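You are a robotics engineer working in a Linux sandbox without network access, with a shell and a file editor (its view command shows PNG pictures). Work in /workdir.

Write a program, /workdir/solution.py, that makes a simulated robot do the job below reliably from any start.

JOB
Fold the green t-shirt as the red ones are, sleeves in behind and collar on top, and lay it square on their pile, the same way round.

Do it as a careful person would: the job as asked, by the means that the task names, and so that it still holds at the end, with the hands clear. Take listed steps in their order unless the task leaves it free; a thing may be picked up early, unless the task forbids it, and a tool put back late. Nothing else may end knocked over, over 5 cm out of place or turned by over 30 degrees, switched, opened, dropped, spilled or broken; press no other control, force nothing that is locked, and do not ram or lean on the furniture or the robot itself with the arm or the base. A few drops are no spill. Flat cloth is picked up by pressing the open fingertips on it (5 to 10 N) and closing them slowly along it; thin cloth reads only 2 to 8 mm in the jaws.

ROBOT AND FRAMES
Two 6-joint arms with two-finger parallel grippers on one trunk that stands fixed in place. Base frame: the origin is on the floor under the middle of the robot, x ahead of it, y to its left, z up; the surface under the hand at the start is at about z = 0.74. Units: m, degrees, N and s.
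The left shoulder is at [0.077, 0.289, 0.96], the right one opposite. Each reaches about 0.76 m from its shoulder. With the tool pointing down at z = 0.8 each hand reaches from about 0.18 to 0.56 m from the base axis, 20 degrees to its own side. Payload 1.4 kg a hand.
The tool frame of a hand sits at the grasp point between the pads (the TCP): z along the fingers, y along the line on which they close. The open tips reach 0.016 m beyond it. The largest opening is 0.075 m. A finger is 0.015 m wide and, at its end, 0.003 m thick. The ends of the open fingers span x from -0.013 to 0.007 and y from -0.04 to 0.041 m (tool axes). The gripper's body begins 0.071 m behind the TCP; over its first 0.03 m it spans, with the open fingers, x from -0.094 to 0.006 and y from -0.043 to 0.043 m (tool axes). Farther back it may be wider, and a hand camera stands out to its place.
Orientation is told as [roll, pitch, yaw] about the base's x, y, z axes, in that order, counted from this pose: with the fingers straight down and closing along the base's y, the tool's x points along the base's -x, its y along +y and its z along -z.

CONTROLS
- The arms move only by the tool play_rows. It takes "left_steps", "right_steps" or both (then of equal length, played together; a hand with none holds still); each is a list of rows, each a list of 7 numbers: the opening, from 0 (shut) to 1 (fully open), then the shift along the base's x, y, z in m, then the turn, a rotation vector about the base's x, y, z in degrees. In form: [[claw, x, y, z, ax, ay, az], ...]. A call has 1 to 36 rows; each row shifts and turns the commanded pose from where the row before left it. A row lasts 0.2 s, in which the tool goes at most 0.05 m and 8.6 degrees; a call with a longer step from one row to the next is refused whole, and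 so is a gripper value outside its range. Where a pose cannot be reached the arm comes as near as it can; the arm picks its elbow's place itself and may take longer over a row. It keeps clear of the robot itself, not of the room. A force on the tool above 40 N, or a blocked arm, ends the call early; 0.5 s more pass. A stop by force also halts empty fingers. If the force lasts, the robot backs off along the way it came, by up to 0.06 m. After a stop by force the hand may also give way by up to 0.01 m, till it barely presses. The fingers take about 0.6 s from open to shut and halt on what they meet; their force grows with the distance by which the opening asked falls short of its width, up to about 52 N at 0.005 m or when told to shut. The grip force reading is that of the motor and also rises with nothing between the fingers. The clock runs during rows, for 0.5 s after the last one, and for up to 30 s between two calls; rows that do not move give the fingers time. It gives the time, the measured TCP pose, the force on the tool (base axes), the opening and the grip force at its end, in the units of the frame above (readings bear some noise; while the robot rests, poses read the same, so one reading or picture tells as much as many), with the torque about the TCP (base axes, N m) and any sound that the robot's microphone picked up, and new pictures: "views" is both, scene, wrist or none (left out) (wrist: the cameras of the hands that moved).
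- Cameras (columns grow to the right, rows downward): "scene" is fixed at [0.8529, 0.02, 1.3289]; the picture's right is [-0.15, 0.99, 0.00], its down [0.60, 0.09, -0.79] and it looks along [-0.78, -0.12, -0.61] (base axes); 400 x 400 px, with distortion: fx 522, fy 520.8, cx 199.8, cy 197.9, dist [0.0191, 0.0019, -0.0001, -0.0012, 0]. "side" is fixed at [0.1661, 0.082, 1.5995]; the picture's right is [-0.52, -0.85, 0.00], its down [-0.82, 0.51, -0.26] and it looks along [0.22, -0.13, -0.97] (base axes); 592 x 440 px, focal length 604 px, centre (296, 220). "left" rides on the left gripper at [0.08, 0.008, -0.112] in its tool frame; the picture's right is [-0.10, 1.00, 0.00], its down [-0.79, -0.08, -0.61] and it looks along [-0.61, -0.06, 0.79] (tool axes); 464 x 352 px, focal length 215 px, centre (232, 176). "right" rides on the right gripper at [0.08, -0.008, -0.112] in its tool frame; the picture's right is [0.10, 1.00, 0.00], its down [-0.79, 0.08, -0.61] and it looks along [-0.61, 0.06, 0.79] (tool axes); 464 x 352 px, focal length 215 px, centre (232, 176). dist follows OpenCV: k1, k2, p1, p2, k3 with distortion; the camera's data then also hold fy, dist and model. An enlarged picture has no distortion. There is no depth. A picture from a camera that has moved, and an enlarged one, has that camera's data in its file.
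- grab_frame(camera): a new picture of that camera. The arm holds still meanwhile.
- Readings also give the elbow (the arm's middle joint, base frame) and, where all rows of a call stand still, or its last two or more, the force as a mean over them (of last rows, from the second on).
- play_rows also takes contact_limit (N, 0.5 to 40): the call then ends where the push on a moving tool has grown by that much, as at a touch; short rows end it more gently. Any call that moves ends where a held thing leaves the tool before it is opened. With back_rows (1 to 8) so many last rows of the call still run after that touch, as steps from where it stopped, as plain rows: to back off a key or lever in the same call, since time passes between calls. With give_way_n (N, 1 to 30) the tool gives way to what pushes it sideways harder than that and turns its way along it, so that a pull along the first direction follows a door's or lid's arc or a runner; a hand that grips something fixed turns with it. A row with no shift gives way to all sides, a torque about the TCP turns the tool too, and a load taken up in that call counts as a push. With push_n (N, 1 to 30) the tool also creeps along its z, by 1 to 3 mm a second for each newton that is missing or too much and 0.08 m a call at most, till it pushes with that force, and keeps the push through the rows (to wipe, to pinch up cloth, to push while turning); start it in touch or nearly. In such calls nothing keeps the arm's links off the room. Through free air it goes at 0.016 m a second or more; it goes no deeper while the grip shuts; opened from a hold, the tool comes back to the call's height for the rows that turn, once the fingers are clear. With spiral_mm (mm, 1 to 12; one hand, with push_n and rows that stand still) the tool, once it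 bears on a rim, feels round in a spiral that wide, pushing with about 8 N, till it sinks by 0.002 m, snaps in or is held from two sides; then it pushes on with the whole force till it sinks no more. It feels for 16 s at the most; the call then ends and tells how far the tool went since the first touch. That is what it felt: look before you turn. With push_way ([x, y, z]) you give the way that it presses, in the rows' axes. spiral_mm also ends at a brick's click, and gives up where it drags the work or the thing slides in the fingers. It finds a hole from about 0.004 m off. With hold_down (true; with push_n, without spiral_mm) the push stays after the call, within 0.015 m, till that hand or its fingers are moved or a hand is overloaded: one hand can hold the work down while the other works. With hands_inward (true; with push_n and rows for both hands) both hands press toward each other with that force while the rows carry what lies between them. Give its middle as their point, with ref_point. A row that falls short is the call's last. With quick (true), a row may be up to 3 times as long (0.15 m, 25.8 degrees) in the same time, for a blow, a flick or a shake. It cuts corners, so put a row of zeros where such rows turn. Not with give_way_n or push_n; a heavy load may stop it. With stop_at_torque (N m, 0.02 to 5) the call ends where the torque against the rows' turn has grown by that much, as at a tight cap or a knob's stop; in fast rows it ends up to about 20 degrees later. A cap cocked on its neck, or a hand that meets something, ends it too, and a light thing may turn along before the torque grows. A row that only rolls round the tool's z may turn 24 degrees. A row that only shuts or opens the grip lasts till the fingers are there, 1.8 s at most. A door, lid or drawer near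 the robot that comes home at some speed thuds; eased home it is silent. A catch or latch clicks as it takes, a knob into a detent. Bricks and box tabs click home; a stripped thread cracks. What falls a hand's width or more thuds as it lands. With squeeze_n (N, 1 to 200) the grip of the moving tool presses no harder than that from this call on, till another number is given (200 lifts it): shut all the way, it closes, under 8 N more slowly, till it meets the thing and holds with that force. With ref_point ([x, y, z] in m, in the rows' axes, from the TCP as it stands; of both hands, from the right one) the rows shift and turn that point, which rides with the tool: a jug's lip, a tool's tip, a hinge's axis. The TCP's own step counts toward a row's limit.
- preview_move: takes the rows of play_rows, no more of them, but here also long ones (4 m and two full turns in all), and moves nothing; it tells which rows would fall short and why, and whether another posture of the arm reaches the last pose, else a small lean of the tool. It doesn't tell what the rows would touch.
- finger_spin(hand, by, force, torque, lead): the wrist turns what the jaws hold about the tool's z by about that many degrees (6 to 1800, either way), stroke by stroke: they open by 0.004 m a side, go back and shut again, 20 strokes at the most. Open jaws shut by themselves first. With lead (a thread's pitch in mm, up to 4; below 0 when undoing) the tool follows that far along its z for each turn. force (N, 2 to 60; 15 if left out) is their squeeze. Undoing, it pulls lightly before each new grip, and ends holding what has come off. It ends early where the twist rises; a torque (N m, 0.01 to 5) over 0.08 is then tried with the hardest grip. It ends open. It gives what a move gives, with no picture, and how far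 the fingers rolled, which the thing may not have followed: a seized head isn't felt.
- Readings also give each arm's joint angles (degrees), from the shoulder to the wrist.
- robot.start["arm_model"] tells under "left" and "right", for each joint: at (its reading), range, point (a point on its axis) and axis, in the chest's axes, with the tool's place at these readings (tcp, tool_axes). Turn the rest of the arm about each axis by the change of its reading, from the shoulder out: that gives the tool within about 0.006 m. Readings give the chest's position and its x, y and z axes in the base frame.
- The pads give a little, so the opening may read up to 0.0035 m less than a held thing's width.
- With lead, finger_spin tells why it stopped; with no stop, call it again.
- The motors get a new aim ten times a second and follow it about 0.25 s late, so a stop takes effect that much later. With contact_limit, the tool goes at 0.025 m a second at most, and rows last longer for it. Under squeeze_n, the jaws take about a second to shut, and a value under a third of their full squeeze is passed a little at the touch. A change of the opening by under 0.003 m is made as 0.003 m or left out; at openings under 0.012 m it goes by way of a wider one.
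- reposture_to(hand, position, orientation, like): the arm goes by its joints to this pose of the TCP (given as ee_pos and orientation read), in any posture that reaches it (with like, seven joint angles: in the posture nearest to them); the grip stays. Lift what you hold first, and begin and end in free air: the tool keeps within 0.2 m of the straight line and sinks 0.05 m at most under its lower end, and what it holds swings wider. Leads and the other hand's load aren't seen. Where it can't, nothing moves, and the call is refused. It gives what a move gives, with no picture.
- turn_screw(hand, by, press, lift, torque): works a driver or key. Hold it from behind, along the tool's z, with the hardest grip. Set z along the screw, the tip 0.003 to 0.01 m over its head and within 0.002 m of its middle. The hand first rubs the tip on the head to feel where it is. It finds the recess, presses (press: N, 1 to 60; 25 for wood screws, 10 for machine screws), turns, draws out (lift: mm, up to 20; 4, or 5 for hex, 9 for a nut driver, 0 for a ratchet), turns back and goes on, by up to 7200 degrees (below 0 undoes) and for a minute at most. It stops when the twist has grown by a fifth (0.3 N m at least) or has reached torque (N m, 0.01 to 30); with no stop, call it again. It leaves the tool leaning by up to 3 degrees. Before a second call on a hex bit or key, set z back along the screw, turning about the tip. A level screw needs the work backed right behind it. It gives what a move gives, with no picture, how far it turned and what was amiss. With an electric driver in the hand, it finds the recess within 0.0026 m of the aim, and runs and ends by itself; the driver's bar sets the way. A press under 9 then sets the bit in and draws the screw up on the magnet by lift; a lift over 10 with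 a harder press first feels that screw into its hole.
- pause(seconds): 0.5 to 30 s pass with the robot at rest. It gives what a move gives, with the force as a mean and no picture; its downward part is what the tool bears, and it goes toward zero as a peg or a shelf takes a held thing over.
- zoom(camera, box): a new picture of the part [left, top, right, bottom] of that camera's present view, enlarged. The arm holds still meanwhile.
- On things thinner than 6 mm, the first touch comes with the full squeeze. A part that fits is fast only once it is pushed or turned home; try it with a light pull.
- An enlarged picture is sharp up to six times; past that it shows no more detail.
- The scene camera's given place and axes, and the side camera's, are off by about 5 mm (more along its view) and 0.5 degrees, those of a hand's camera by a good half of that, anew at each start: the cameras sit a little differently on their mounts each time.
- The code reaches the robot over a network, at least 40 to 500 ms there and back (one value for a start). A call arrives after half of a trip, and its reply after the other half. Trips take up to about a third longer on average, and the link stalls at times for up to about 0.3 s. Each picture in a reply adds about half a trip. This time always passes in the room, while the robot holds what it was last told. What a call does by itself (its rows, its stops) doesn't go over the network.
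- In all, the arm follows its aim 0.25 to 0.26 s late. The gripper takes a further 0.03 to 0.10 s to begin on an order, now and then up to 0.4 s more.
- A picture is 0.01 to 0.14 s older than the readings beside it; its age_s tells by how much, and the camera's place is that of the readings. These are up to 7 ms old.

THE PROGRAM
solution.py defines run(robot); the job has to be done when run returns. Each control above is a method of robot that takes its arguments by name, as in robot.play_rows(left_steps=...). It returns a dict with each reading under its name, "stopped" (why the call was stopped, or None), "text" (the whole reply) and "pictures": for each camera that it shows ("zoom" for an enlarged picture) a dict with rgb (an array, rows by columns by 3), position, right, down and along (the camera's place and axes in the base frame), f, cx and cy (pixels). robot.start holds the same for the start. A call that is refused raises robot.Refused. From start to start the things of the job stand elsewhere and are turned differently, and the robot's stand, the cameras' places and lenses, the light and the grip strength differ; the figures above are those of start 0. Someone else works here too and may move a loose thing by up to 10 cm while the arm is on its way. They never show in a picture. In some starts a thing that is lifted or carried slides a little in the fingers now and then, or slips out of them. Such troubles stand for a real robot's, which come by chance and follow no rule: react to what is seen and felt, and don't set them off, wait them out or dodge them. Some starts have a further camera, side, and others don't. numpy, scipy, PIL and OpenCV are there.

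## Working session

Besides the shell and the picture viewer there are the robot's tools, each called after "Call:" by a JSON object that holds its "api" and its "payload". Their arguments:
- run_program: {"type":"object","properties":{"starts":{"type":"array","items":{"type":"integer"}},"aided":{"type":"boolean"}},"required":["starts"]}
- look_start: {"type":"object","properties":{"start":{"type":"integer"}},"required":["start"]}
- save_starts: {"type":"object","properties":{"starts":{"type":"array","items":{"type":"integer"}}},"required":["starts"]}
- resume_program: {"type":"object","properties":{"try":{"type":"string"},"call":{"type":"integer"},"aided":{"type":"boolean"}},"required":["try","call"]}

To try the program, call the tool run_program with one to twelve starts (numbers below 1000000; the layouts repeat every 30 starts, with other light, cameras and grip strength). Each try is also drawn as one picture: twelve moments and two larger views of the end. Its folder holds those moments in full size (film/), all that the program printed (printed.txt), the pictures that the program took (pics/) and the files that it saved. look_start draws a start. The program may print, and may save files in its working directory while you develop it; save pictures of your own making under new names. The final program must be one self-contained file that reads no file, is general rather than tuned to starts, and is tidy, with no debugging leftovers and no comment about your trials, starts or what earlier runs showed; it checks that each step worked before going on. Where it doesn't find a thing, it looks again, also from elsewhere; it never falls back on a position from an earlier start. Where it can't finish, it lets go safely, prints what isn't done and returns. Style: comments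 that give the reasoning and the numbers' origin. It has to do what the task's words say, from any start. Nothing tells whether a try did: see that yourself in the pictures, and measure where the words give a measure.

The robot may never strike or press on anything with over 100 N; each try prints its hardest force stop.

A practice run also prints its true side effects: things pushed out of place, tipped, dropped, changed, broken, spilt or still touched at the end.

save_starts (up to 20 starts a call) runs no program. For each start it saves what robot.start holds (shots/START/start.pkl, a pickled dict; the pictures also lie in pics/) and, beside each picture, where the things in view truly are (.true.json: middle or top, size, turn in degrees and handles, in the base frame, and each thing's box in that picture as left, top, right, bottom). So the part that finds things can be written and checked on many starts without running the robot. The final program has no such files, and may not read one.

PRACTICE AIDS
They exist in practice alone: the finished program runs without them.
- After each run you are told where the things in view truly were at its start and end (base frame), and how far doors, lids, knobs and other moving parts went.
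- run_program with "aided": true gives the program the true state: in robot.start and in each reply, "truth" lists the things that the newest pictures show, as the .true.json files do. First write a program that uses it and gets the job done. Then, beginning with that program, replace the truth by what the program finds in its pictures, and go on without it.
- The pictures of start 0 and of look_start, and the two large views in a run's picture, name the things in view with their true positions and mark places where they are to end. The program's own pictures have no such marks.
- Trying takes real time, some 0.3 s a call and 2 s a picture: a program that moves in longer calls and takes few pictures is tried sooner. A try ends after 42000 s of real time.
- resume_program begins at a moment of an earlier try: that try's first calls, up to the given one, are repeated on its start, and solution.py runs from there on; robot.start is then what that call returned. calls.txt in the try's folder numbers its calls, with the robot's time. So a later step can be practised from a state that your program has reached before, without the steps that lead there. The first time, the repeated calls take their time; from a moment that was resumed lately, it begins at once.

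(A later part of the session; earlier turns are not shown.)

```bash
cd /workdir; cat src/e_work.py
```

```text
# ---------------------------------------------------------------- the work place

# Postures for the first look round: high, low and far, with the wrist turned
# each way, so that every joint's offset shows. They keep within 0.47 m of the
# robot's middle, since walls aren't known yet, and the hands 0.25 m apart.
LOOK_ROUND = np.array([
    [22, 10, 89, 79, 90, 6], [18, 24, 80, 70, 90, 30], [4, 10, 70, 85, 70, 100], [4, 30, 60, 86, 90, 110],
    [-10, 25, 70, 80, 65, 90], [-22, 8, 88, 82, 90, 35], [0, -11, 91, 80, 90, 0], [8, 40, 56, 60, 90, 0],
    [15, 22, 94, 60, 100, -35], [20, 10, 70, 85, 110, -70], [10, 20, 65, 85, 120, -90], [10, 30, 60, 86, 90, -110],
    [-15, 23, 76, 72, 90, -40], [20, 5, 88, 84, 90, 20]], float)
PRESS = 7           # N on the cloth, the middle of what the task names
HOVER = 0.08        # the fingertips travel this high, clear of a heap
OPENING = 0.4       # 30 mm, which gathers a small fold and not a bunch
UPRIGHT = (0, 0)
PILE_TOP = TABLE + 0.042
PILE_FACE = TABLE + 0.032    # the height at which the upper shirt is widest
# Ways to leave the cloth, row by row: the share of the drawing off, and the rise. The jaws open in the first two.
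LIFT_OFF = [(0, 0.001), (0, 0.002), (0.15, 0.004), (0.6, 0.012), (1, 0.035), (1, 0.07), (1, 0.11)]
STROKE = [(0, 0), (0, 0), (0.1, 0), (0.55, -0.002), (1, -0.002), (1.45, 0), (1.85, 0.006), (2.15, 0.03), (2.15, 0.07), (2.15, 0.11)]


class Outlooks:
    """The postures from which a hand can look at the table, to choose from."""

    def __init__(self, rig, hand, sample):
        self.rig, self.hand, shapes = rig, hand, []
        for out, z in itertools.product((0.2, 0.28, 0.36, 0.44, 0.52), (0.92, 0.99, 1.06, 1.13)):
            q = rig.reach(hand, at(SHOULDER[hand] + [out, 0, 0], z), 0)
            wrists = [(90, 0), (90, 45), (90, -45), (90, 90), (90, -90), (65, 90), (115, -90), (45, 90), (135, -90)]
            shapes += [np.r_[0, q[1:4], wrist] for wrist in wrists if q is not None]
        p0, R0 = forward(hand, sample.q)
        poses = [forward(hand, q) for q in shapes]
        C = np.array([p + R @ R0.T @ (sample.C - p0) for p, R in poses]) - SHOULDER[hand]
        R = np.array([R @ R0.T @ sample.R for _, R in poses])
        swings = np.arange(-90, 71, 10)
        self.q = np.vstack([np.add(shapes, [swing, 0, 0, 0, 0, 0]) for swing in swings])
        self.C = np.vstack([C @ rz(-SIDE[hand] * swing).T for swing in swings]) + SHOULDER[hand]
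        self.R = np.vstack([rz(-SIDE[hand] * swing) @ R for swing in swings])
        self.K = sample.K
        self.free = cv2.erode(cv2.fillPoly(np.ones_like(sample.free), [View.GRIPPER], 0), disc(14), borderValue=0)

    def best(self, xy, have, other):
        """The posture that adds most to how well the points are seen, and how well that is."""
        sight = np.c_[xy, np.full(len(xy), TABLE)] - self.C[:, None]
        h = sight @ self.R @ self.K.T
        u, v = np.moveaxis((h[..., :2] / np.maximum(h[..., 2:], 0.01)).astype(int), -1, 0)
        well = self.free[v.clip(0, len(self.free) - 1), u.clip(0, self.free.shape[1] - 1)] * (h[..., 2] > 0)
        well = np.maximum(have, well * (0.5 + 0.5 / (1 + 2 * (sight[..., :2]**2).sum(2) / sight[..., 2]**2)))
        travel = np.abs(self.q - self.rig.aim[self.hand]).max(1)
        for k in np.argsort(travel / 3000 - well.mean(1)):
            if self.rig.allowed(self.hand, self.q[k]) and gap({self.hand: self.q[k], OTHER[self.hand]: other}) > 0.1:
                return self.q[k], well[k]
        raise Trouble("no place to look from")


class Bench:
    """The robot at its table: looking, pinching and carrying."""

    def __init__(self, robot):
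        self.rig = Rig(robot)
        self.misses = 0     # pinches in a row that have failed

    def look_round(self):
        """Calibrates the arms and finds the table, the pile and the shirt."""
        rig = self.rig
        rig.reset(dict.fromkeys(HANDS, LOOK_ROUND[0]))
        views = []
        for q in LOOK_ROUND:
            rig.move({hand: [q] for hand in HANDS}, 0.45, dict.fromkeys(HANDS, OPENING), rest=1)
            views += [rig.view(hand) for hand in HANDS]
        count = rig.calibrate(views + [rig.view(name) for name in ("scene", "side") if name in rig.robot.start["pictures"]])
        # Pictures that are placed rightly share many hundreds of features.
        if count < 100:
            raise Trouble("the pictures don't fit together")
        self.size_up(views)
        # The look round keeps close to the robot, and may miss the table's end beyond the pile.
        self.outlooks = {hand: Outlooks(rig, hand, next(v for v in views if v.camera == hand)) for hand in HANDS}
        table, pile = self.table, self.pile
        beyond = Box(pile.centre, 0, (0.45, 0.55)) if pile else Box(table.centre, table.yaw, table.size + 0.3)
        views += self.views_of(area(beyond, 0.08), HANDS)
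        self.size_up(views)
        if self.pile is None:
            raise Trouble("the pile of red shirts is nowhere to be seen")
        corners = self.table.corners()
        low, high = np.maximum(corners.min(0) - 0.1, (-0.1, -0.95)), np.minimum(corners.max(0) + 0.1, (0.95, 0.8))
        self.grid = Grid((low + high) / 2, (high - low) / 2, 0.003)
        self.top = TopView(views, self.grid, slant=1)
        trace("room", count, rig.shift, vars(self.table), vars(self.pile), views=views, x=rig.calibration.x, table=self.table, pile=self.pile)

    def size_up(self, views):
        rig = self.rig
        self.table = find_table(views)
        self.pile = find_pile(views, Grid((0.5, 0), (0.6, 1), 0.004), PILE_FACE)
        rig.block, rig.walls = self.pile and (self.pile, PILE_TOP), []
        # A wall may stand at any side of the table but those which the parked arms are close to.
        arms = np.array([chain(hand, PARKED)[0][:, :2] for hand in HANDS])
        for k in range(4):
            normal = way(self.table.yaw + 90 * k)
            point = self.table.centre - normal * self.table.size[k % 2] / 2
            if ((arms - point) @ normal).min() > 0.2:
                rig.walls.append((point, normal))

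    def touch_table(self, hands):
        """Pictures leave the fingertips' height some millimetres in doubt; a touch settles it."""
        rig, spots = self.rig, {}
        xy = self.grid.xy[::8, ::8].reshape(-1, 2).astype(float)
        room = np.minimum(self.table.depth(xy), -self.pile.depth(xy))
        room = np.minimum(room, norm(xy - self.top.outline.mean(0)) - 0.17)
        for hand in hands:
            merit = np.minimum(room, 0.12) - 0.3 * norm(xy - SHOULDER[hand][:2] - [0.33, -0.08 * SIDE[hand]])
            for k in np.argsort(-merit)[:40:4]:
                grip = Grip(xy[k], heading(xy[k] - SHOULDER[hand][:2]), 30)
                found = self.plan({hand: grip}, {hand: [(at(xy[k], TABLE + HOVER), 0, UPRIGHT)]})
                if found and room[k] > 0.03:
                    spots.update(found)
                    break
        if len(spots) == 2 and gap({hand: spot.above(0) for hand, spot in spots.items()}) < 0.06:
            for hand in hands:
                self.touch_table([hand])
        elif spots:
            rig.travel({**self.idle(), **{hand: spot.above(HOVER) for hand, spot in spots.items()}})
            rig.move({hand: [spot.above(0.025)] for hand, spot in spots.items()})
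            rig.move({hand: [spot.above(-0.018)] for hand, spot in spots.items()}, 0.025, rest=1)
            for hand, spot in spots.items():
                miss = rig.tip(hand)[2] - rig.tip(hand, spot.above(0))[2]
                trace("touch", hand, spot.xy, spot.tilt, miss)
                rig.shift[hand][2] -= np.clip(miss, -0.015, 0.015)
            rig.move({hand: [spot.above(HOVER)] for hand, spot in spots.items()}, 0.35)

    def views_of(self, xy, hands):
        """Pictures from where the points xy are seen best."""
        rig, views, well = self.rig, [], np.zeros(len(xy))
        for _ in range(3):
            postures = dict(rig.aim, **{hand: PARKED for hand in hands})
            for hand in sorted(hands, key=lambda hand: norm(xy.mean(0) - SHOULDER[hand][:2])):
                postures[hand], well = self.outlooks[hand].best(xy, well, postures[OTHER[hand]])
            rig.travel({hand: postures[hand] for hand in hands}, dict.fromkeys(hands, OPENING), rest=1)
            views += [rig.view(hand) for hand in hands]
            if (well > 0).mean() > 0.95:
                break
        return views

    def look(self, xy, hands=HANDS, z=TABLE + 0.003, tag="look", whole=True):
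        """A top view of the shirt, which is expected about the points xy."""
        return self.take_in(self.views_of(xy[self.table.depth(xy) > -0.05], hands), z, tag, whole)

    def take_in(self, views, z, tag="look", whole=True):
        """Makes a top view at the height z. With `whole`, the hands go on to where the shirt's outline leaves their pictures."""
        top = TopView(views, self.grid, z)
        if whole and top.area < 0.005:
            views += self.views_of(area(self.table, 0.12), HANDS)
            top = TopView(views, self.grid, z)
        if whole and len(top.unseen()) > 4:
            views += self.views_of(np.vstack([top.unseen()[::3], top.rim[::12]]), HANDS)
            top = TopView(views, self.grid, z)
        trace(tag, len(views), round(top.area, 4), views=views, outline=top.outline, z=z, tips={h: self.rig.tip(h) for h in HANDS}, lines=[self.pile.corners()[[0, 1, 2, 3, 0]]])
        self.top = top
        return top

    def spots(self, hand, grip):
        """The ways in which a hand can stand for a grip, best first. The tilt is across the
        closing line, so that both tips lie on the cloth; beyond 40 degrees the camera would too."""
        out, found = heading(grip.xy - SHOULDER[hand][:2]), []
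        turns = np.linspace(-grip.stray, grip.stray, 2 * math.ceil(grip.stray / 15) + 1)
        for turn, half in itertools.product(turns, (-180, 0, 180)):
            yaw = out + wrap(grip.yaw + turn - out, 180) + half
            if abs(yaw - out) > grip.wrist or grip.tilt and abs(wrap(yaw - grip.yaw)) > 90:
                continue
            tilt, _ = self.rig.least_tilt(hand, at(grip.xy, grip.z + 0.02),
                                          lambda tilt: stance(yaw, tilt * way(yaw)), grip.tilt, 40)
            if tilt is not None:
                spot = Spot(self.rig, hand, grip, yaw, tilt + 2 * (tilt > grip.tilt), abs(turn) + tilt)
                found += [spot] * spot.possible()
        return sorted(found, key=lambda spot: spot.cost)

    def route(self, spot, stations):
        """Postures for stations, each a point, a turn since the pinch and a lean."""
        return [self.rig.reach(spot.hand, point, spot.yaw + turn, lean) for point, turn, lean in stations]

    def idle(self):
        """Where each arm waits while the other works: swung aside, unless it holds something."""
        rig, aside = self.rig, [PARKED - [swing, 0, 0, 0, 0, 0] for swing in (35, 20)]
        return {hand: rig.aim[hand] if rig.holds(hand) else next((q for q in aside if rig.allowed(hand, q)), PARKED)
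                for hand in HANDS}

    def plan(self, grips, stations):
        """Spots for the grips from which the hands can go through their stations, or None."""
        options = []
        for hand, grip in grips.items():
            if self.table.depth(grip.xy) < 0.012:
                return None
            options.append([])
            for spot in self.spots(hand, grip)[:14]:
                route = self.route(spot, stations[hand])
                if any(q is None for q in route):
                    continue
                point, turn, _ = stations[hand][-1]
                twist = max(0, abs(spot.yaw + turn - heading(point - SHOULDER[hand])) - WRIST_TURN)
                options[-1].append((spot.cost + grip.strict * twist, spot, [spot.above(HOVER), spot.above(0), *route]))
        for choice in sorted(itertools.product(*options), key=lambda choice: sum(cost for cost, _, _ in choice))[:80]:
            routes = {spot.hand: route for _, spot, route in choice}
            over = {**self.idle(), **{hand: route[0] for hand, route in routes.items()}}
            if gap(over) > CLEAR and self.rig.keep_clear(routes, over):
                return {spot.hand: spot for _, spot, _ in choice}
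        return None

    def hover(self, spots):
        """Goes over the spots and moves them to where the hands' own cameras now show the cloth."""
        rig = self.rig
        rig.travel({**self.idle(), **{hand: spot.above(HOVER) for hand, spot in spots.items()}},
                   {hand: spot.grip.opening for hand, spot in spots.items()}, rest=1)
        views = {hand: rig.view(hand) for hand in spots}
        drifts = {hand: self.top.drift(views[hand], spot.xy) for hand, spot in spots.items()}
        trace("hover", drifts, {h: rig.lag(h) for h in spots}, views=list(views.values()), marks=[s.xy for s in spots.values()], outline=self.top.outline)
        for hand, (shift, differs) in drifts.items():
            # With the hand far off its aim, the way down could end in a blow.
            if not rig.arrives(hand):
                raise Trouble("a hand doesn't get over the cloth")
            # From so close by, the edges of a thick fold or a heap seem some centimetres out of
            # place. If a second look from above found the cloth there again, that is the reason.
            thick, unlike = self.top.z > TABLE + 0.01, max(norm(shift) / 0.025, differs / 0.12)
            if unlike > 1 + 0.6 * thick + self.misses:
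                raise Miss("the cloth isn't where it was seen")
            if unlike < 1 and not thick:
                spots[hand] = spots[hand].moved(shift)

    def pinch(self, spots):
        """Presses the open fingertips on the cloth and closes them slowly along it."""
        rig, rows = self.rig, {}
        self.hover(spots)
        for hand, spot in spots.items():
            # The last steps are short, since a touch at more than 3 cm/s is a knock.
            rows[hand] = [spot.above(height) for height in (0.05, 0.028, 0.015, 0.007, 0.002, -0.002)]
            push = strain(hand, rows[hand][-1], [0, 0, -PRESS])
            rows[hand] += [rows[hand][-1] + share * push for share in [0.2, 0.5, *np.linspace(0.75, 1.1, 7)]]
        closing = np.r_[[1] * 9, 0.75, 0.5, 0.25, 0, 0, 0]
        rig.play(rows, {hand: closing * spot.grip.opening for hand, spot in spots.items()})
        trace("pinched", {h: (rig.tip(h), s.xy, round(s.yaw), float(s.tilt), float(rig.width(h))) for h, s in spots.items()})
        # Over 15 mm is more than all the shirt's layers, so that something else is in the jaws.
        if not all(spot.grip.least <= rig.width(hand) < 0.015 for hand, spot in spots.items()):
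            heights = (0, 0, 0.002, 0.006, 0.02, 0.05, HOVER)
            rig.play({hand: [spot.above(height) for height in heights] for hand, spot in spots.items()},
                     {hand: spot.grip.opening for hand, spot in spots.items()})
            raise Miss("the fingers missed the cloth")

    def carry(self, spots, stations, speed):
        self.rig.move({hand: self.route(spot, stations[hand]) for hand, spot in spots.items()}, speed)

    def let_go(self, spots, stations, away, stroking=()):
        """Opens at the last station, then draws the fingers off by `away` and up.
        Hands that are `stroking` first go on low, which draws the cloth flat."""
        ways = {hand: STROKE if hand in stroking else LIFT_OFF for hand in spots}
        rows, most = {}, max(map(len, ways.values()))
        for hand, spot in spots.items():
            point, turn, lean = stations[hand][-1]
            rows[hand] = [self.rig.aim[hand]]
            for share, rise in (ways[hand] + ways[hand][-1:] * most)[:most]:
                # The drawing off is given up where it would take the hand out of its room.
                fits = [q for q in self.route(spot, [(point + at(away * share * k, rise), turn, lean) for k in (1, 0)])
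                        if q is not None and np.abs(q - rows[hand][-1]).max() < 22]
                rows[hand].append(fits[0] if fits else rows[hand][-1])
        # The last two rows are left out if the rising hands would come too close to each other.
        lifts = [{hand: route[1:count + 1] for hand, route in rows.items()} for count in (most, most - 1, most - 2)]
        self.rig.play(next(filter(self.rig.keep_clear, lifts), lifts[-1]),
                      {hand: spot.grip.opening for hand, spot in spots.items()})
        if any(self.rig.tip(hand)[2] < stations[hand][-1][0][2] + 0.02 for hand in spots):
            self.stand_back()

    def stand_back(self):
        """Sets down whatever is held and parks both arms, however they were left.
        A move that is refused doesn't keep the others from being made."""
        rig = self.rig
        drops = {hand: min(0, TABLE + 0.09 - rig.tip(hand)[2]) for hand in HANDS if rig.holds(hand)}
        with suppress(rig.robot.Refused):
            if drops:
                rig.shove(drops)
        with suppress(rig.robot.Refused):
            rig.shove(dict.fromkeys(HANDS, 0.005), 0.6)
            rig.shove({hand: max(0, TABLE + 0.16 - rig.tip(hand)[2]) for hand in HANDS})
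        for hand in sorted(HANDS, key=lambda hand: -rig.tip(hand)[2]):
            with suppress(rig.robot.Refused):
                rig.reset({hand: PARKED})


class Grip:
    """A place to pinch, with the fingers closing across `yaw` or up to `stray` off that.
    `strict` says how bad it is if the wrist can't turn all the way with the cloth."""

    def __init__(self, xy, yaw, stray=90, z=TABLE, opening=OPENING, strict=0.5, tilt=0, least=0.001):
        self.xy, self.yaw, self.stray, self.z, self.opening, self.strict, self.tilt = xy, yaw, stray, z, opening, strict, tilt
        self.least = least
        self.wrist = 180 if tilt else WRIST_TURN + 5


class Spot:
    """A grip with the hand's stance over it."""

    def __init__(self, rig, hand, grip, yaw, tilt, cost):
        self.rig, self.hand, self.grip, self.xy, self.yaw, self.tilt, self.cost = rig, hand, grip, grip.xy, yaw, tilt, cost

    def above(self, height):
        """The posture with the tips' lower corner (10 mm off their middle) so high above the point."""
        p = at(self.xy, self.grip.z + height + 0.01 * math.sin(math.radians(self.tilt)))
        most = self.tilt if height <= 0.02 else self.tilt + 12
        return self.rig.least_tilt(self.hand, p, lambda tilt: stance(self.yaw, tilt * way(self.yaw)), self.tilt, most)[1]

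    def possible(self):
        return all(self.above(height) is not None for height in (0, -0.02, 0.02, 0.028, 0.05, HOVER))

    def moved(self, shift):
        """This spot shifted, as far as the arm can follow."""
        for share, more in itertools.product((1, 0.5), (0, 5)):
            spot = Spot(self.rig, self.hand, self.grip, self.yaw, self.tilt + more, self.cost)
            spot.xy = self.xy + share * shift
            if spot.possible():
                return spot
        return self
```

```bash
cd /workdir; cat src/c_rig.py; cat tools/final.py; cat tools/mk.sh; cat exp/e17.py exp/e19.py
```

```text
# ---------------------------------------------------------------- moving

# The platform that bears the arms: its front, top and half width, and how far each ball
# of `body` must keep from it. These are the bounds at which preview_move objects.
PLATFORM = np.array([0.175, 0.93, 0.45])
PLATFORM_MARGINS = np.array([0.025, 0, 0, 0.072, 0, 0, 0, 0, 0.016, 0.072, 0.05, 0.05, 0.05, 0])
WRIST_TURN = 105    # the last joint's range, less what its offset may take
CLEAR = 0.02        # the gap between the arms below which the robot may refuse to go on
PARKED = np.array([-5, -5, 95, 80, 90, 0], float)      # high, drawn in, before its own shoulder


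def stance(yaw, lean):
    """Tool axes for fingers closing across `yaw`, their tips swung toward `lean` by its length in degrees."""
    return Rotation.from_rotvec([lean[1], -lean[0], 0], degrees=True).as_matrix() @ rz(yaw) @ DOWN


class Rig:
    """The robot with its calibration. Postures (q) are joint readings;
    poses are the true place of the fingertips and the tool's true axes."""

    def __init__(self, robot):
        self.robot, self.reply = robot, robot.start
        self.calibration = Calibration()
        self.shift = {hand: np.zeros(3) for hand in HANDS}
        self.aim = {hand: self.posture(hand) for hand in HANDS}     # what the motors were last told
        self.doubt = 0                                              # how far off that may be
        self.grip = {hand: float(self.width(hand) > 0.02) for hand in HANDS}
        self.walls = []     # pairs of a point on the wall and its normal into the room
        self.block = None   # the pile's Box and the height of its top

    def posture(self, hand):
        return np.delete(self.reply[hand + "_joint angles"], 2)

    def width(self, hand):
        return self.reply[hand + "_gripper_width"]

    def holds(self, hand):
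        """Shut fingers read 0 with nothing between them, and 1 mm or more with a single hem."""
        return self.grip[hand] == 0 and self.width(hand) > 0.0006

    def pose(self, hand, q=None):
        q = self.posture(hand) if q is None else q
        p, R = forward(hand, q + self.calibration.offset(hand, q))
        return p + R @ TIP + self.shift[hand], R

    def tip(self, hand, q=None):
        return self.pose(hand, q)[0]

    def allowed(self, hand, q):
        """Inside the joints' ranges, short of the straight elbow (where small steps
        swing the joints), off the robot's own platform, the table and the pile, and 3 cm off the walls."""
        if (q < LOW + 2.5).any() or (q > HIGH - 2.5).any() or q[2] < 33:
            return False
        centres, radii = body(hand, q)
        beyond = (np.c_[centres[:, 0], centres[:, 2], np.abs(centres[:, 1])] - PLATFORM)[:len(PLATFORM_MARGINS)]
        beyond[8, 1] += 0.06    # the camera is let closer to the platform's top
        if (norm(beyond.clip(0)) + beyond.max(1).clip(None, 0) < PLATFORM_MARGINS).any():
            return False
        if (centres[3:, 2] - radii[3:]).min() < min(TABLE, centres[0, 2]):
            return False
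        if self.block and ((self.block[0].depth(centres) > -radii) & (centres[:, 2] - radii < self.block[1]))[3:].any():
            return False
        return self.off_walls(centres, radii) > 0.03

    def off_walls(self, centres, radii):
        return min((((centres[:, :2] - point) @ normal - radii).min() for point, normal in self.walls), default=1)

    def solve(self, hand, p, R, bend=0):
        """The posture for a true pose, with the elbow at `bend` or more; or None."""
        q = inverse(hand, p - R @ TIP - self.shift[hand], R)
        if q is None:
            return None
        q = q - self.calibration.offset(hand, q)
        return q if q[2] >= bend and self.allowed(hand, q) else None

    def least_tilt(self, hand, p, axes, least, most, bend=0):
        """The least tilt for which `axes(tilt)` can be had at p, with its posture."""
        step = 8
        for tilt in np.r_[np.arange(least, most, step), most]:
            q = self.solve(hand, p, axes(tilt), bend)
            if q is not None:
                while tilt > least and step > 1:
                    step /= 2
                    less = self.solve(hand, p, axes(tilt - step), bend)
                    tilt, q = (tilt, q) if less is None else (tilt - step, less)
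                return tilt, q
        return None, None

    def reach(self, hand, p, yaw, lean=(0, 0)):
        """A posture for carrying, or None. `yaw` and `lean` are kept as far as the arm allows:
        far off the tips have to swing outward, and close to the robot inward. High up, where the
        hands move fast, the elbow stays bent if it can: a straight one makes friction read as force."""
        bends = (46, 0) if p[2] > TABLE + 0.2 else (0,)
        q = self.solve(hand, p, stance(yaw, lean), bends[0])
        if q is not None:
            return q
        out = heading(p - SHOULDER[hand])
        twist = np.clip(yaw - out, -WRIST_TURN, WRIST_TURN)
        for less, share, bend, most in itertools.product((0, 25), (1, 0.6, 0) if any(lean) else (0,), bends, (110, -30)):
            yaw, swing = out + twist - less * np.sign(twist), way(out) * np.sign(most)
            q = self.least_tilt(hand, p, lambda tilt: stance(yaw, np.multiply(lean, share) + tilt * swing), 0, abs(most), bend)[1]
            if q is not None:
                return q
        return None

    def calibrate(self, views):
        """Returns the number of features that bear the calibration out."""
        count = self.calibration.fit(views)
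        self.shift = {hand: self.calibration.shift(hand) for hand in HANDS}
        return count

    def view(self, camera):
        """A hand may go on moving for a second after its motors read at rest, and a picture
        is older than the place given with it. So it counts once the next shows the same."""
        picture = self.robot.grab_frame(camera=camera)["pictures"][camera]
        for _ in range(10 * (camera in HANDS)):
            before, picture = picture, self.robot.grab_frame(camera=camera)["pictures"][camera]
            if stir(before["rgb"], picture["rgb"]) < 0.5:
                break
            trace("moving", camera, stir(before["rgb"], picture["rgb"]))
        view = self.calibration.place(View(camera, picture, self.posture(camera) if camera in HANDS else None))
        for hand in set(HANDS) - {camera}:
            view.hide(*body(hand, self.posture(hand)))
        return view

    def rows(self, hand, postures, grips):
        poses = [forward(hand, q) for q in (self.aim[hand], *postures)]
        return [[float(grip), *(p1 - p0).tolist(), *Rotation.from_matrix(R1 @ R0.T).as_rotvec(degrees=True).tolist()]
                for (p0, R0), (p1, R1), grip in zip(poses, poses[1:], grips)]

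    def play(self, postures, grips=None):
        """Plays one row for each posture (hand -> list). Rows are steps, so one that falls short
        leaves the aim that much in doubt; past 12 mm in all, going on could end in a blow.
        A hand that has lost its cloth goes on; one that has met something does not."""
        count, first = len(next(iter(postures.values()))), 0
        grips = {hand: np.broadcast_to((grips or {}).get(hand, self.grip[hand]), count) for hand in postures}
        while first < count:
            last = min(first + 36, count)
            steps = {hand + "_steps": self.rows(hand, postures[hand][first:last], grips[hand][first:last]) for hand in postures}
            rows = np.vstack(list(steps.values()))
            length = max(norm(rows[:, 1:4]).max() / 0.0495, norm(rows[:, 4:]).max() / 8.5)
            if length > 3:
                raise Trouble("a step is too long")
            self.reply = self.robot.play_rows(quick=bool(length > 1), **steps)
            text, stopped = self.reply["text"], self.reply["stopped"]
            cut = re.search(r"(?:out of reach|stopped).*?row (\d+)", text)
            first = first + max(1, int(cut[1])) if cut else last
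            self.doubt += sum(float(short) + 0.002 for short in re.findall(r"short by ([\d.]+) m", text))
            for hand in postures:
                self.aim[hand] = self.posture(hand) if stopped else postures[hand][first - 1]
                self.grip[hand] = float(grips[hand][first - 1])
            if re.search("force|blocked", str(stopped)) or self.doubt > 0.012:
                raise Trouble("an arm was held up on its way")

    def reset(self, postures):
        """Sends the arms to postures outright and not in steps, so that their aim is known again."""
        for hand, q in postures.items():
            p, R = forward(hand, q)
            self.reply = self.robot.reposture_to(hand=hand, position=p.tolist(), like=np.insert(q, 2, 0).tolist(),
                                                 orientation=Rotation.from_matrix(R @ DOWN).as_euler("xyz", degrees=True).tolist())
            self.aim[hand] = self.posture(hand) if self.reply["stopped"] else q
            trace("reset", hand, self.posture(hand) - q)
        self.doubt = 0

    def shove(self, rises, grip=None):
        """Moves hands (hand -> m) straight up or down, from wherever they are."""
        count = max(3, math.ceil(max(map(abs, rises.values())) / 0.02))
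        self.grip.update({} if grip is None else dict.fromkeys(rises, grip))
        self.reply = self.robot.play_rows(**{hand + "_steps": [[self.grip[hand], 0, 0, float(rise) / count, 0, 0, 0]] * count
                                             for hand, rise in rises.items()})

    def lag(self, hand):
        """How far the fingertips are from where they were told to be."""
        return self.tip(hand, self.aim[hand]) - self.tip(hand)

    def arrives(self, hand):
        """In free air a hand ends within 6 mm of its aim, though at full stretch it may take a second more."""
        if norm(self.lag(hand)) > 0.011:
            self.reply = self.robot.pause(seconds=1)
        return norm(self.lag(hand)) < 0.016

    def spaced(self, routes, speed):
        """Routes (hand -> equally many postures) cut into rows at about `speed` m/s.
        The joints go straight from posture to posture, so they stay in their ranges."""
        if any(q is None for route in routes.values() for q in route):
            raise Trouble("a place on the way is out of reach")
        routes = {hand: np.array([self.aim[hand], *route]) for hand, route in routes.items()}
        knots = np.arange(len(next(iter(routes.values()))))
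        fine = np.linspace(0, knots[-1], 4 * knots[-1] + 1)
        rows = np.full(len(fine) - 1, 1e-4)
        for hand, route in routes.items():
            poses = [forward(hand, q) for q in np.array([np.interp(fine, knots, joint) for joint in route.T]).T]
            tips = np.array([p + R @ TIP for p, R in poses]) + self.shift[hand]
            shift, sinks = norm(np.diff(tips, axis=0)), -np.diff(tips[:, 2])
            # The last centimetres above the table go slowly, since a touch at over 3 cm/s is a knock.
            rows = np.maximum(rows, sinks / (0.2 * (0.03 + 3 * (tips[1:, 2] - TABLE - 0.005).clip(0))))
            turns = Rotation.from_matrix([R for _, R in poses])
            turn = np.degrees((turns[1:] * turns[:-1].inv()).magnitude())
            rows = np.maximum(rows, np.maximum(shift / (0.2 * speed), turn / min(20, max(8, 45 * speed))))
        clock = np.r_[0, np.cumsum(rows)]
        stops = np.interp(np.linspace(0, clock[-1], math.ceil(clock[-1]) + 1)[1:], clock, fine)
        return {hand: list(np.array([np.interp(stops, knots, joint) for joint in route.T]).T)
                for hand, route in routes.items()}

    def move(self, routes, speed=0.24, grips=None, rest=0):
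        self.play({hand: path + path[-1:] * rest for hand, path in self.spaced(routes, speed).items()}, grips)

    def keep_clear(self, routes, start=None):
        """Whether the arms keep clear of each other and of the walls along the routes."""
        def room(both):
            return min(gap(dict(zip(HANDS, both))), *(self.off_walls(*body(*arm)) for arm in zip(HANDS, both)))
        count = len(next(iter(routes.values())))
        start = dict(self.aim, **(start or {}))
        knots = np.stack([[start[hand], *routes.get(hand, [start[hand]] * count)] for hand in HANDS], 1)
        least = min(CLEAR, room(knots[0]) - 1e-6)
        return all(room(both) >= least for a, b in zip(knots, knots[1:])
                   for both in np.linspace(a, b, math.ceil(np.abs(b - a).max() / 12) + 1)[1:])

    def travel(self, goals, grips=None, rest=0):
        """Takes empty hands to postures: straight, one after the other, or by way of parking."""
        if self.doubt and not any(self.holds(hand) for hand in HANDS):
            self.reset(dict(self.aim))
        goals = dict(self.aim, **goals)
        ways = {}
        for hand, goal in goals.items():
            here, halfway = self.aim[hand], [(self.aim[hand] + goal) / 2]
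            ways[hand] = [halfway + [goal], [goal, goal], [here, goal]] + [[PARKED, goal]] * (not self.holds(hand))
        for picks in sorted(itertools.product(*(range(len(ways[hand])) for hand in HANDS)), key=sum):
            routes = {hand: ways[hand][pick] for hand, pick in zip(HANDS, picks)}
            routes = {hand: route for hand, route in routes.items() if np.abs(np.array(route) - self.aim[hand]).max() > 0}
            if not routes:
                return
            if self.keep_clear(routes):
                return self.move(routes, 0.45, grips, rest)
        raise Trouble("the arms are in each other's way")
# builds the clean solution from src/ (usage: final.py out.py)
import glob,re,sys,ast
DOC='''"""Folds the green t-shirt as the red ones are and lays it on their pile.

The joints read some degrees off, so the hand cameras first look round the table, and
the arms are calibrated from how those pictures fit together. Then, step by step:

  spread    hang the shirt from a tip, and lay it down by that and by what hung lowest
  sleeves   if it has come down aslant, lay it down again by both sleeves
  hem       lay it flat and face up by its hem corners
  side      lay it across, with its collar to the right
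  over      turn it over by one fold line, so that the side beyond falls on its back
  strip     fold the other side and its sleeve onto the back
  half      fold the collar's end over to the hem, so that the collar is on top
  across    if the right hand can't reach it, draw it nearer with the left
  pile      tow it up onto the pile, the same way round as the red shirts
  nudge     draw a corner till it lies square

After each step the shirt's outline is found anew, and the next step is chosen from what
that shows. So a slip, a miss or a shirt that has been moved only leads to another step.
Lengths are in m and angles in degrees, in the base frame unless it is said otherwise.
"""
'''
s=''.join(open(f).read() for f in sorted(glob.glob('/workdir/src/*.py')))
s='\n'.join(l for l in s.split('\n') if not re.match(r'\s*(trace|snap)\(',l) and not l.endswith('# DEV'))
def sub(a,b,n=1):
    global s
    assert s.count(a)==n,(a,s.count(a));s=s.replace(a,b)
sub(', tag="look"','',2);sub('z, tag, whole','z, whole');sub(' tag="trail",','');sub(', tag="after_" + last','',2)
sub('except Miss as miss:\n                continue','except Miss:\n                continue')
sub('for places, turns, effort, steer in sorted','for places, turns, _, steer in sorted')
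sub("CAMERA = np.array([0.08, 0, -0.112])    # from the TCP to the hand's camera\n",'')
sub('''
    def project(self, points):
        h = (np.asarray(points) - self.C) @ self.R @ self.K.T
        return h[..., :2] / h[..., 2:]
''','')
s=DOC+s.rstrip('\n')+'\n'
assert not re.search(r'\btrace\b|\bsnap\b|\btag\b|DEV|overdue',s)
open(sys.argv[1],'w').write(s)
# unused names and unknown globals
import builtins
tree=ast.parse(s);stored={};loaded=set()
for n in ast.walk(tree):
    if isinstance(n,ast.Name): (loaded.add(n.id) if isinstance(n.ctx,ast.Load) else stored.setdefault(n.id,n.lineno))
    elif isinstance(n,ast.Attribute): (loaded.add(n.attr) if isinstance(n.ctx,ast.Load) else stored.setdefault(n.attr,n.lineno))
    elif isinstance(n,(ast.FunctionDef,ast.ClassDef)): stored.setdefault(n.name,n.lineno)
    elif isinstance(n,ast.alias): stored.setdefault(n.asname or n.name,n.lineno)
print('never used:',{k:v for k,v in stored.items() if k not in loaded})
for f in ast.walk(tree):
    if isinstance(f,ast.FunctionDef):
        st={n.id for n in ast.walk(f) if isinstance(n,ast.Name) and not isinstance(n.ctx,ast.Load)}|{a.arg for a in f.args.args}|{h.name for h in ast.walk(f) if isinstance(h,ast.ExceptHandler) and h.name}
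        ld={n.id for n in ast.walk(f) if isinstance(n,ast.Name) and isinstance(n.ctx,ast.Load)}
        if st-ld-{'_','self'}: print('unused in',f.name,st-ld-{'_','self'})
import symtable
top=symtable.symtable(s,'s','exec');known={x.get_name() for x in top.get_symbols() if x.is_assigned() or x.is_imported()}|set(dir(builtins))
def walk(t):
    for x in t.get_symbols():
        if x.is_global() and x.get_name() not in known: print('unknown',t.get_name(),x.get_name())
    for c in t.get_children(): walk(c)
walk(top)
print(len(s.split('\n')),'lines; longest',sorted(((len(l),i+1) for i,l in enumerate(s.split('\n'))),reverse=True)[:12])
#!/bin/bash
# usage: mk.sh exp/file.py   (dev build: src/*.py + harness + experiment)
cd /workdir; (echo "import os;os.environ['OPENBLAS_NUM_THREADS']='1'"; cat src/*.py tools/dev.py "$@") > solution.py; python3 -c "import ast;ast.parse(open('solution.py').read())"; date
def overdue(job):
    last=job.history[-1] if job.history else ''
    return time.time()-_T0>(6600 if last in ('over','strip','half') else 4800) and last not in ('pile','nudge') or time.time()-_T0>7200
run=guarded(run)
def overdue(job):
    last=job.history[-1] if job.history else ''
    return time.time()-_T0>(7000 if last in ('over','strip','half','across') else 5400) and last not in ('pile','nudge') or time.time()-_T0>8000
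_run=run
def run(robot):
    global HOOK
    HOOK=(25,15)[variant(robot)//30%2]
    log('   # HOOK',HOOK)
    _run(robot)
run=guarded(run)
```

```bash
cd /workdir; cat src/a_arm.py; cat tools/ed.py; cat tools/ml.sh
```

```text
import itertools
import math
import re
from contextlib import suppress

import cv2
import numpy as np
from scipy.ndimage import gaussian_filter1d
from scipy.spatial.transform import Rotation

TABLE = 0.74        # height of the table top, as the task gives it
HANDS = ("left", "right")
SIDE = {"left": 1, "right": -1}
OTHER = {"left": "right", "right": "left"}


class Trouble(Exception):
    """A step did not work; the text says which."""


class Miss(Trouble):
    """The cloth was not taken up. It lies as it did, and the hands are above it."""


# ---------------------------------------------------------------- geometry

def rx(deg):
    c, s = math.cos(math.radians(deg)), math.sin(math.radians(deg))
    return np.array([[1, 0, 0], [0, c, -s], [0, s, c]])


def ry(deg):
    c, s = math.cos(math.radians(deg)), math.sin(math.radians(deg))
    return np.array([[c, 0, s], [0, 1, 0], [-s, 0, c]])


def rz(deg):
    c, s = math.cos(math.radians(deg)), math.sin(math.radians(deg))
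    return np.array([[c, -s, 0], [s, c, 0], [0, 0, 1]])


def turned(points, deg):
    """Points in the plane, turned about the origin."""
    return np.asarray(points, float) @ rz(deg)[:2, :2].T


def heading(v):
    return math.degrees(math.atan2(v[1], v[0]))


def way(deg):
    return turned([1, 0], deg)


def wrap(deg, period=360):
    return (deg + period / 2) % period - period / 2


def norm(v):
    return np.linalg.norm(v, axis=-1)


def unit(v):
    return v / (norm(v)[..., None] + 1e-12)


def at(xy, z):
    return np.array([xy[0], xy[1], z])


# ---------------------------------------------------------------- the arms
# Link sizes and joint ranges are those of robot.start["arm_model"], with its
# empty third joint left out. Both arms are alike but for the joints' signs.

LOW = np.array([-148, -88, 2, -88, 2, -118])
HIGH = np.array([173, 118, 175, 88, 178, 118])
UPPER_ARM = 0.264
FOREARM = np.array([0.245, 0, 0.06])
WRIST = 0.074
TOOL = np.array([0.044, 0, 0.1663])     # from the wrist's centre to the TCP
FLANGE = np.array([[0, 0, 1], [0, 1, 0], [-1, 0, 0]])
TIP = np.array([-0.003, 0, 0.016])      # from the TCP to the middle of the fingertips
CAMERA = np.array([0.08, 0, -0.112])    # from the TCP to the hand's camera
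DOWN = np.diag([-1, 1, -1])             # tool axes with the fingers straight down
SHOULDER = {hand: np.array([0.06, 0.3 * SIDE[hand], 0.96]) for hand in HANDS}


def chain(hand, q):
    """Shoulder, elbow, both wrist joints and TCP, and the tool's axes."""
    R = rz(-SIDE[hand] * q[0])
    shoulder = SHOULDER[hand] + 0.02 * R[:, 0]
    R = R @ ry(q[1])
    elbow = shoulder + UPPER_ARM * R[:, 2]
    R = R @ ry(q[2] - 90)
    wrist = elbow + R @ FOREARM
    R = R @ ry(q[3])
    centre = wrist + WRIST * R[:, 0]
    R = R @ rz(SIDE[hand] * (q[4] - 90)) @ rx(-SIDE[hand] * q[5]) @ FLANGE
    return np.array([shoulder, elbow, wrist, centre, centre + R @ TOOL]), R


def forward(hand, q):
    joints, R = chain(hand, q)
    return joints[-1], R


def inverse(hand, p, R):
    """Joint angles (elbow up) for a tool pose; None where the arm is too short."""
    w = p - R @ TOOL - SHOULDER[hand]
    azimuth = heading(w)
    M = rz(-azimuth) @ R @ FLANGE.T
    pitch = (math.atan2(-M[2, 0], M[0, 0]) + math.pi / 2) % math.tau - math.pi / 2
    out = math.hypot(w[0], w[1]) - 0.02 - WRIST * math.cos(pitch)
    up = w[2] + WRIST * math.sin(pitch)
    d, fore = math.hypot(out, up), math.hypot(*FOREARM)
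    if not 0.03 < d < UPPER_ARM + fore:
        return None
    lift = math.atan2(out, up) - math.acos((UPPER_ARM**2 + d * d - fore**2) / (2 * UPPER_ARM * d))
    bend = math.acos((d * d - UPPER_ARM**2 - fore**2) / (2 * UPPER_ARM * fore))
    bend += math.atan2(FOREARM[2], FOREARM[0])
    s = SIDE[hand]
    return np.degrees([-s * math.radians(azimuth), lift, bend, pitch - lift - bend + math.pi / 2,
                       math.pi / 2 + s * math.asin(max(-1, min(1, M[1, 0]))),
                       -s * math.atan2(-M[1, 2], M[1, 1])])


def lever(hand, q):
    """How hard the arm's own weight turns each joint, about 1 at full stretch."""
    (shoulder, elbow, wrist, _, tcp), R = chain(hand, q)
    out = rz(-SIDE[hand] * q[0])[:, 0]
    mass = tcp - R @ [0.044, 0, 0.09]
    return np.array([0, (mass + 0.5 * elbow - 1.5 * shoulder) @ out / 0.5, (mass - elbow) @ out / 0.3,
                     (mass - wrist) @ out / 0.15, math.cos(math.radians(q[4])), 0])


# Balls (tool axes, radius) round the fingers, the housing and the camera.
GRIPPER_BALLS = np.array([
    [0, 0, 0.01, 0.02], [0, 0.035, -0.045, 0.018], [0, -0.035, -0.045, 0.018], [-0.044, 0, -0.11, 0.054],
    [-0.005, 0.045, -0.09, 0.02], [-0.005, -0.045, -0.09, 0.02], [-0.085, 0.045, -0.095, 0.011],
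    [-0.085, -0.045, -0.095, 0.011], [0.085, 0, -0.12, 0.025]])


def body(hand, q):
    """Balls (centres, radii) that cover the gripper, the wrist, the arm back to
    the shoulder and, last, the motor that stands out from the wrist."""
    (shoulder, elbow, wrist, centre, tcp), R = chain(hand, q)
    motor = centre + 0.065 * rz(-SIDE[hand] * q[0]) @ ry(q[1] + q[2] + q[3] - 90)[:, 2]
    arm = [centre, *np.linspace(wrist, elbow, 5), *np.linspace(elbow, shoulder, 5)[1:], motor]
    return np.vstack([tcp + GRIPPER_BALLS[:, :3] @ R.T, arm]), np.r_[GRIPPER_BALLS[:, 3], [0.06] * 10, 0.028]


def gap(postures):
    """The least distance between the two arms."""
    (a, a_radii), (b, b_radii) = (body(hand, postures[hand]) for hand in HANDS)
    return (norm(a[:, None] - b) - a_radii[:, None] - b_radii).min()


def strain(hand, q, force):
    """How far beyond q the motors must aim for the fingertips to push with `force`.
    The joints are springs: 80 N m a radian in the arm, 10 in the wrist."""
    def tip(q):
        p, R = forward(hand, q)
        return p + R @ TIP
    travel = np.array([tip(q + step) - tip(q) for step in np.eye(6) * 0.01]) / math.radians(0.01)
    return np.degrees(travel @ force / [80, 80, 80, 10, 10, 10])
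import re
A,C,D,S,W,F=['/workdir/src/'+n+'.py' for n in ('a_arm','c_rig','d_see','d_shirt','e_work','f_job')]
def sub(f,a,b,n=1):
    s=open(f).read();assert s.count(a)>=1,(f,a);assert n!=1 or s.count(a)==1,(f,a,s.count(a));open(f,'w').write(s.replace(a,b))
def between(f,a,b,new):
    s=open(f).read();i=s.index(a);j=s.index(b,i) if b else len(s);open(f,'w').write(s[:i]+new+s[j:])
#!/bin/bash
# usage: ml.sh layouts... : run the mock and print the essentials
cd /workdir
printf '%s\n' "$@" | xargs -P2 -I{} sh -c 'python3 tools/mock.py {} > /tmp/mock{}.out 2>&1'
for l in "$@"; do echo "=== $l"; tail -4 /tmp/mock$l.out|cut -c1-200; grep -aE "^   # (${PAT:-site|after_|lane|no plan|TROUBLE|MISS|tow |across|nudge|END})|Error|File" /tmp/mock$l/log.txt | sed 's/np.float64//g;s/array//g' | cut -c5-150 | awk '/^ after|^ site/{printf "\n"} {printf "%s |", $0}' | head -${H:-16} | cut -c1-${W:-330}; echo; done
```

```bash
cd /workdir; cat exp/e18.py; grep -n "short\|OVER" old/src_029/f_job.py | grep -v "def \|shorten" | head -20; echo; grep -n "for short\|for over\|OVER" old/src_030/f_job.py old/src_031/f_job.py old/src_028/f_job.py; cat tools/land.py; ls runs | tail -40 | tr '\n' ' '
```

```text
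def overdue(job):
    last=job.history[-1] if job.history else ''
    return time.time()-_T0>(6600 if last in ('over','strip','half','across') else 5000) and last not in ('pile','nudge') or time.time()-_T0>7500
_run=run
def run(robot):
    OVER[1]=-1 if variant(robot) in (212,207,184,191,194,203) else 1
    log('   # OVER',OVER)
    _run(robot)
run=guarded(run)
19:SIDE_HITCH = np.array([0.06, 0.012])        # or of its open end, where the lower half stops 4 cm short
20:OVER = [0.04]  # DEV
37:        """The best place and turn for this lay, and how far its needs fall short there. Each bound costs the square
87:        """The point midway between the hands, and how far their line is turned because one has a shorter run."""
114:        """Takes as much off each hand's run as its arm is too short for, with a centimetre to spare."""
116:            short = {hand for wide in (span, span + 0.06) for hand, up in self.stations(points, wide)[0].items()
118:            if not short:
120:            self.runs = {hand: min(run - 0.01 * (hand in short), self.runs[OTHER[hand]] + 0.11) for hand, run in self.runs.items()}
133:    drawn taut `along` the fold, and left short by `slack` so as not to drag the shirt."""
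165:            self.sites[name], short = lay.site(self.table, self.pile)
166:            trace("site", name, self.sites[name].centre, self.sites[name].yaw, round(short, 3))
167:            if short > 0.06:
465:            # The hands can't turn over with the cloth, which so runs on 8 cm ahead of them in a bend. Stopping 4 cm short
468:                                at(strip.world(corner * [-1, 1] + [OVER[0], -0.012]), TABLE + 0.045)) for hand, corner in zip(HANDS, pair)}
515:        # A far pile is reached through a tight bend, which leaves the shirt 6 degrees short of its turn and its middle 15 mm off.
629:        creases = top.creases(Box(bundle.world([-0.03, 0]), bundle.yaw, bundle.size - [0.06, 0]))     # short of the collar's own edge

old/src_030/f_job.py:20:OVER = [0.02, 1]  # DEV
old/src_030/f_job.py:465:        for short, pair, tilt in itertools.product((OVER[0], 0.04), (corners, corners[::-1])[::OVER[1]], (30, 36)):
old/src_031/f_job.py:481:        for short, pair, tilt in itertools.product((0.02, 0.04), (corners, corners[::-1]), (30, 36)):
# first landing and end of each try: size, ends' errors, truth of neck and hem in the pile's frame. usage: land.py RUN...
import sys,glob,re,numpy as np
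np.set_printoptions(precision=3,suppress=True,linewidth=200)
num=lambda s:[float(x) for x in re.findall(r'-?\d+\.\d*(?:e-?\d+)?|-?\d+',s.replace('float64',''))]
for run in sys.argv[1:]:
  for d in sorted(glob.glob(f'/workdir/runs/{run}_start*'),key=lambda d:int(d.split('start')[-1])%30):
    n=int(d.split('start')[-1]);last=None;T=R=None;strip=half=None
    for l in open(d+'/log.txt'):
        if l.startswith('   T'): T=num(l)
        if l.startswith('   R top'): R=num(l)
        m=re.match(r'   # after_(\w+)',l)
        if m: prev,last=last,m[1]
        if l.startswith('   # box'):
            v=num(l)
            if last=='strip': strip=v
            if last=='half': half=v
        if l.startswith('   # lies') and last=='pile' and prev!='pile' and R:
            v=num(l);a=np.radians(R[2]+90);M=np.array([[np.cos(a),np.sin(a)],[-np.sin(a),np.cos(a)]]);P=(np.array(T[:15]).reshape(5,3)[:,:2]-R[:2])@M.T
            print(run,f'{n:4d} L{n%30:<2d} v{n%3} strip {strip[3]:.3f} {strip[4]:.3f} half {half[3]:.3f} | u {v[0]:+.3f} v {v[1]:+.3f} yaw {v[2]:+5.1f} size {v[3]:.3f} {v[4]:.3f} fold {v[0]-v[3]/2+.1085:+.3f} collar {v[0]+v[3]/2-.1205:+.3f} askew {v[5]:.3f} out {v[6]:.3f} chest {v[8]:+.3f} {v[9]:+.3f} | neck {P[4,0]:.3f} {P[4,1]:+.3f} hem {P[:2,0].mean():.3f} {P[:2,1].mean():+.3f}')
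029_start202 029_start209 029_start220 029_start250 030_start184 030_start186 030_start191 030_start193 030_start194 030_start197 030_start199 030_start203 030_start207 030_start212 030_start226 030_start242 031_start308 031_start309 031_start310 031_start311 031_start312 031_start313 031_start314 031_start315 031_start316 031_start317 031_start318 031_start319 032_start256 032_start267 032_start272 032_start280 032_start286 032_start340 032_start346 032_start370 032_start376 032_start400 032_start406 032_start436 
```

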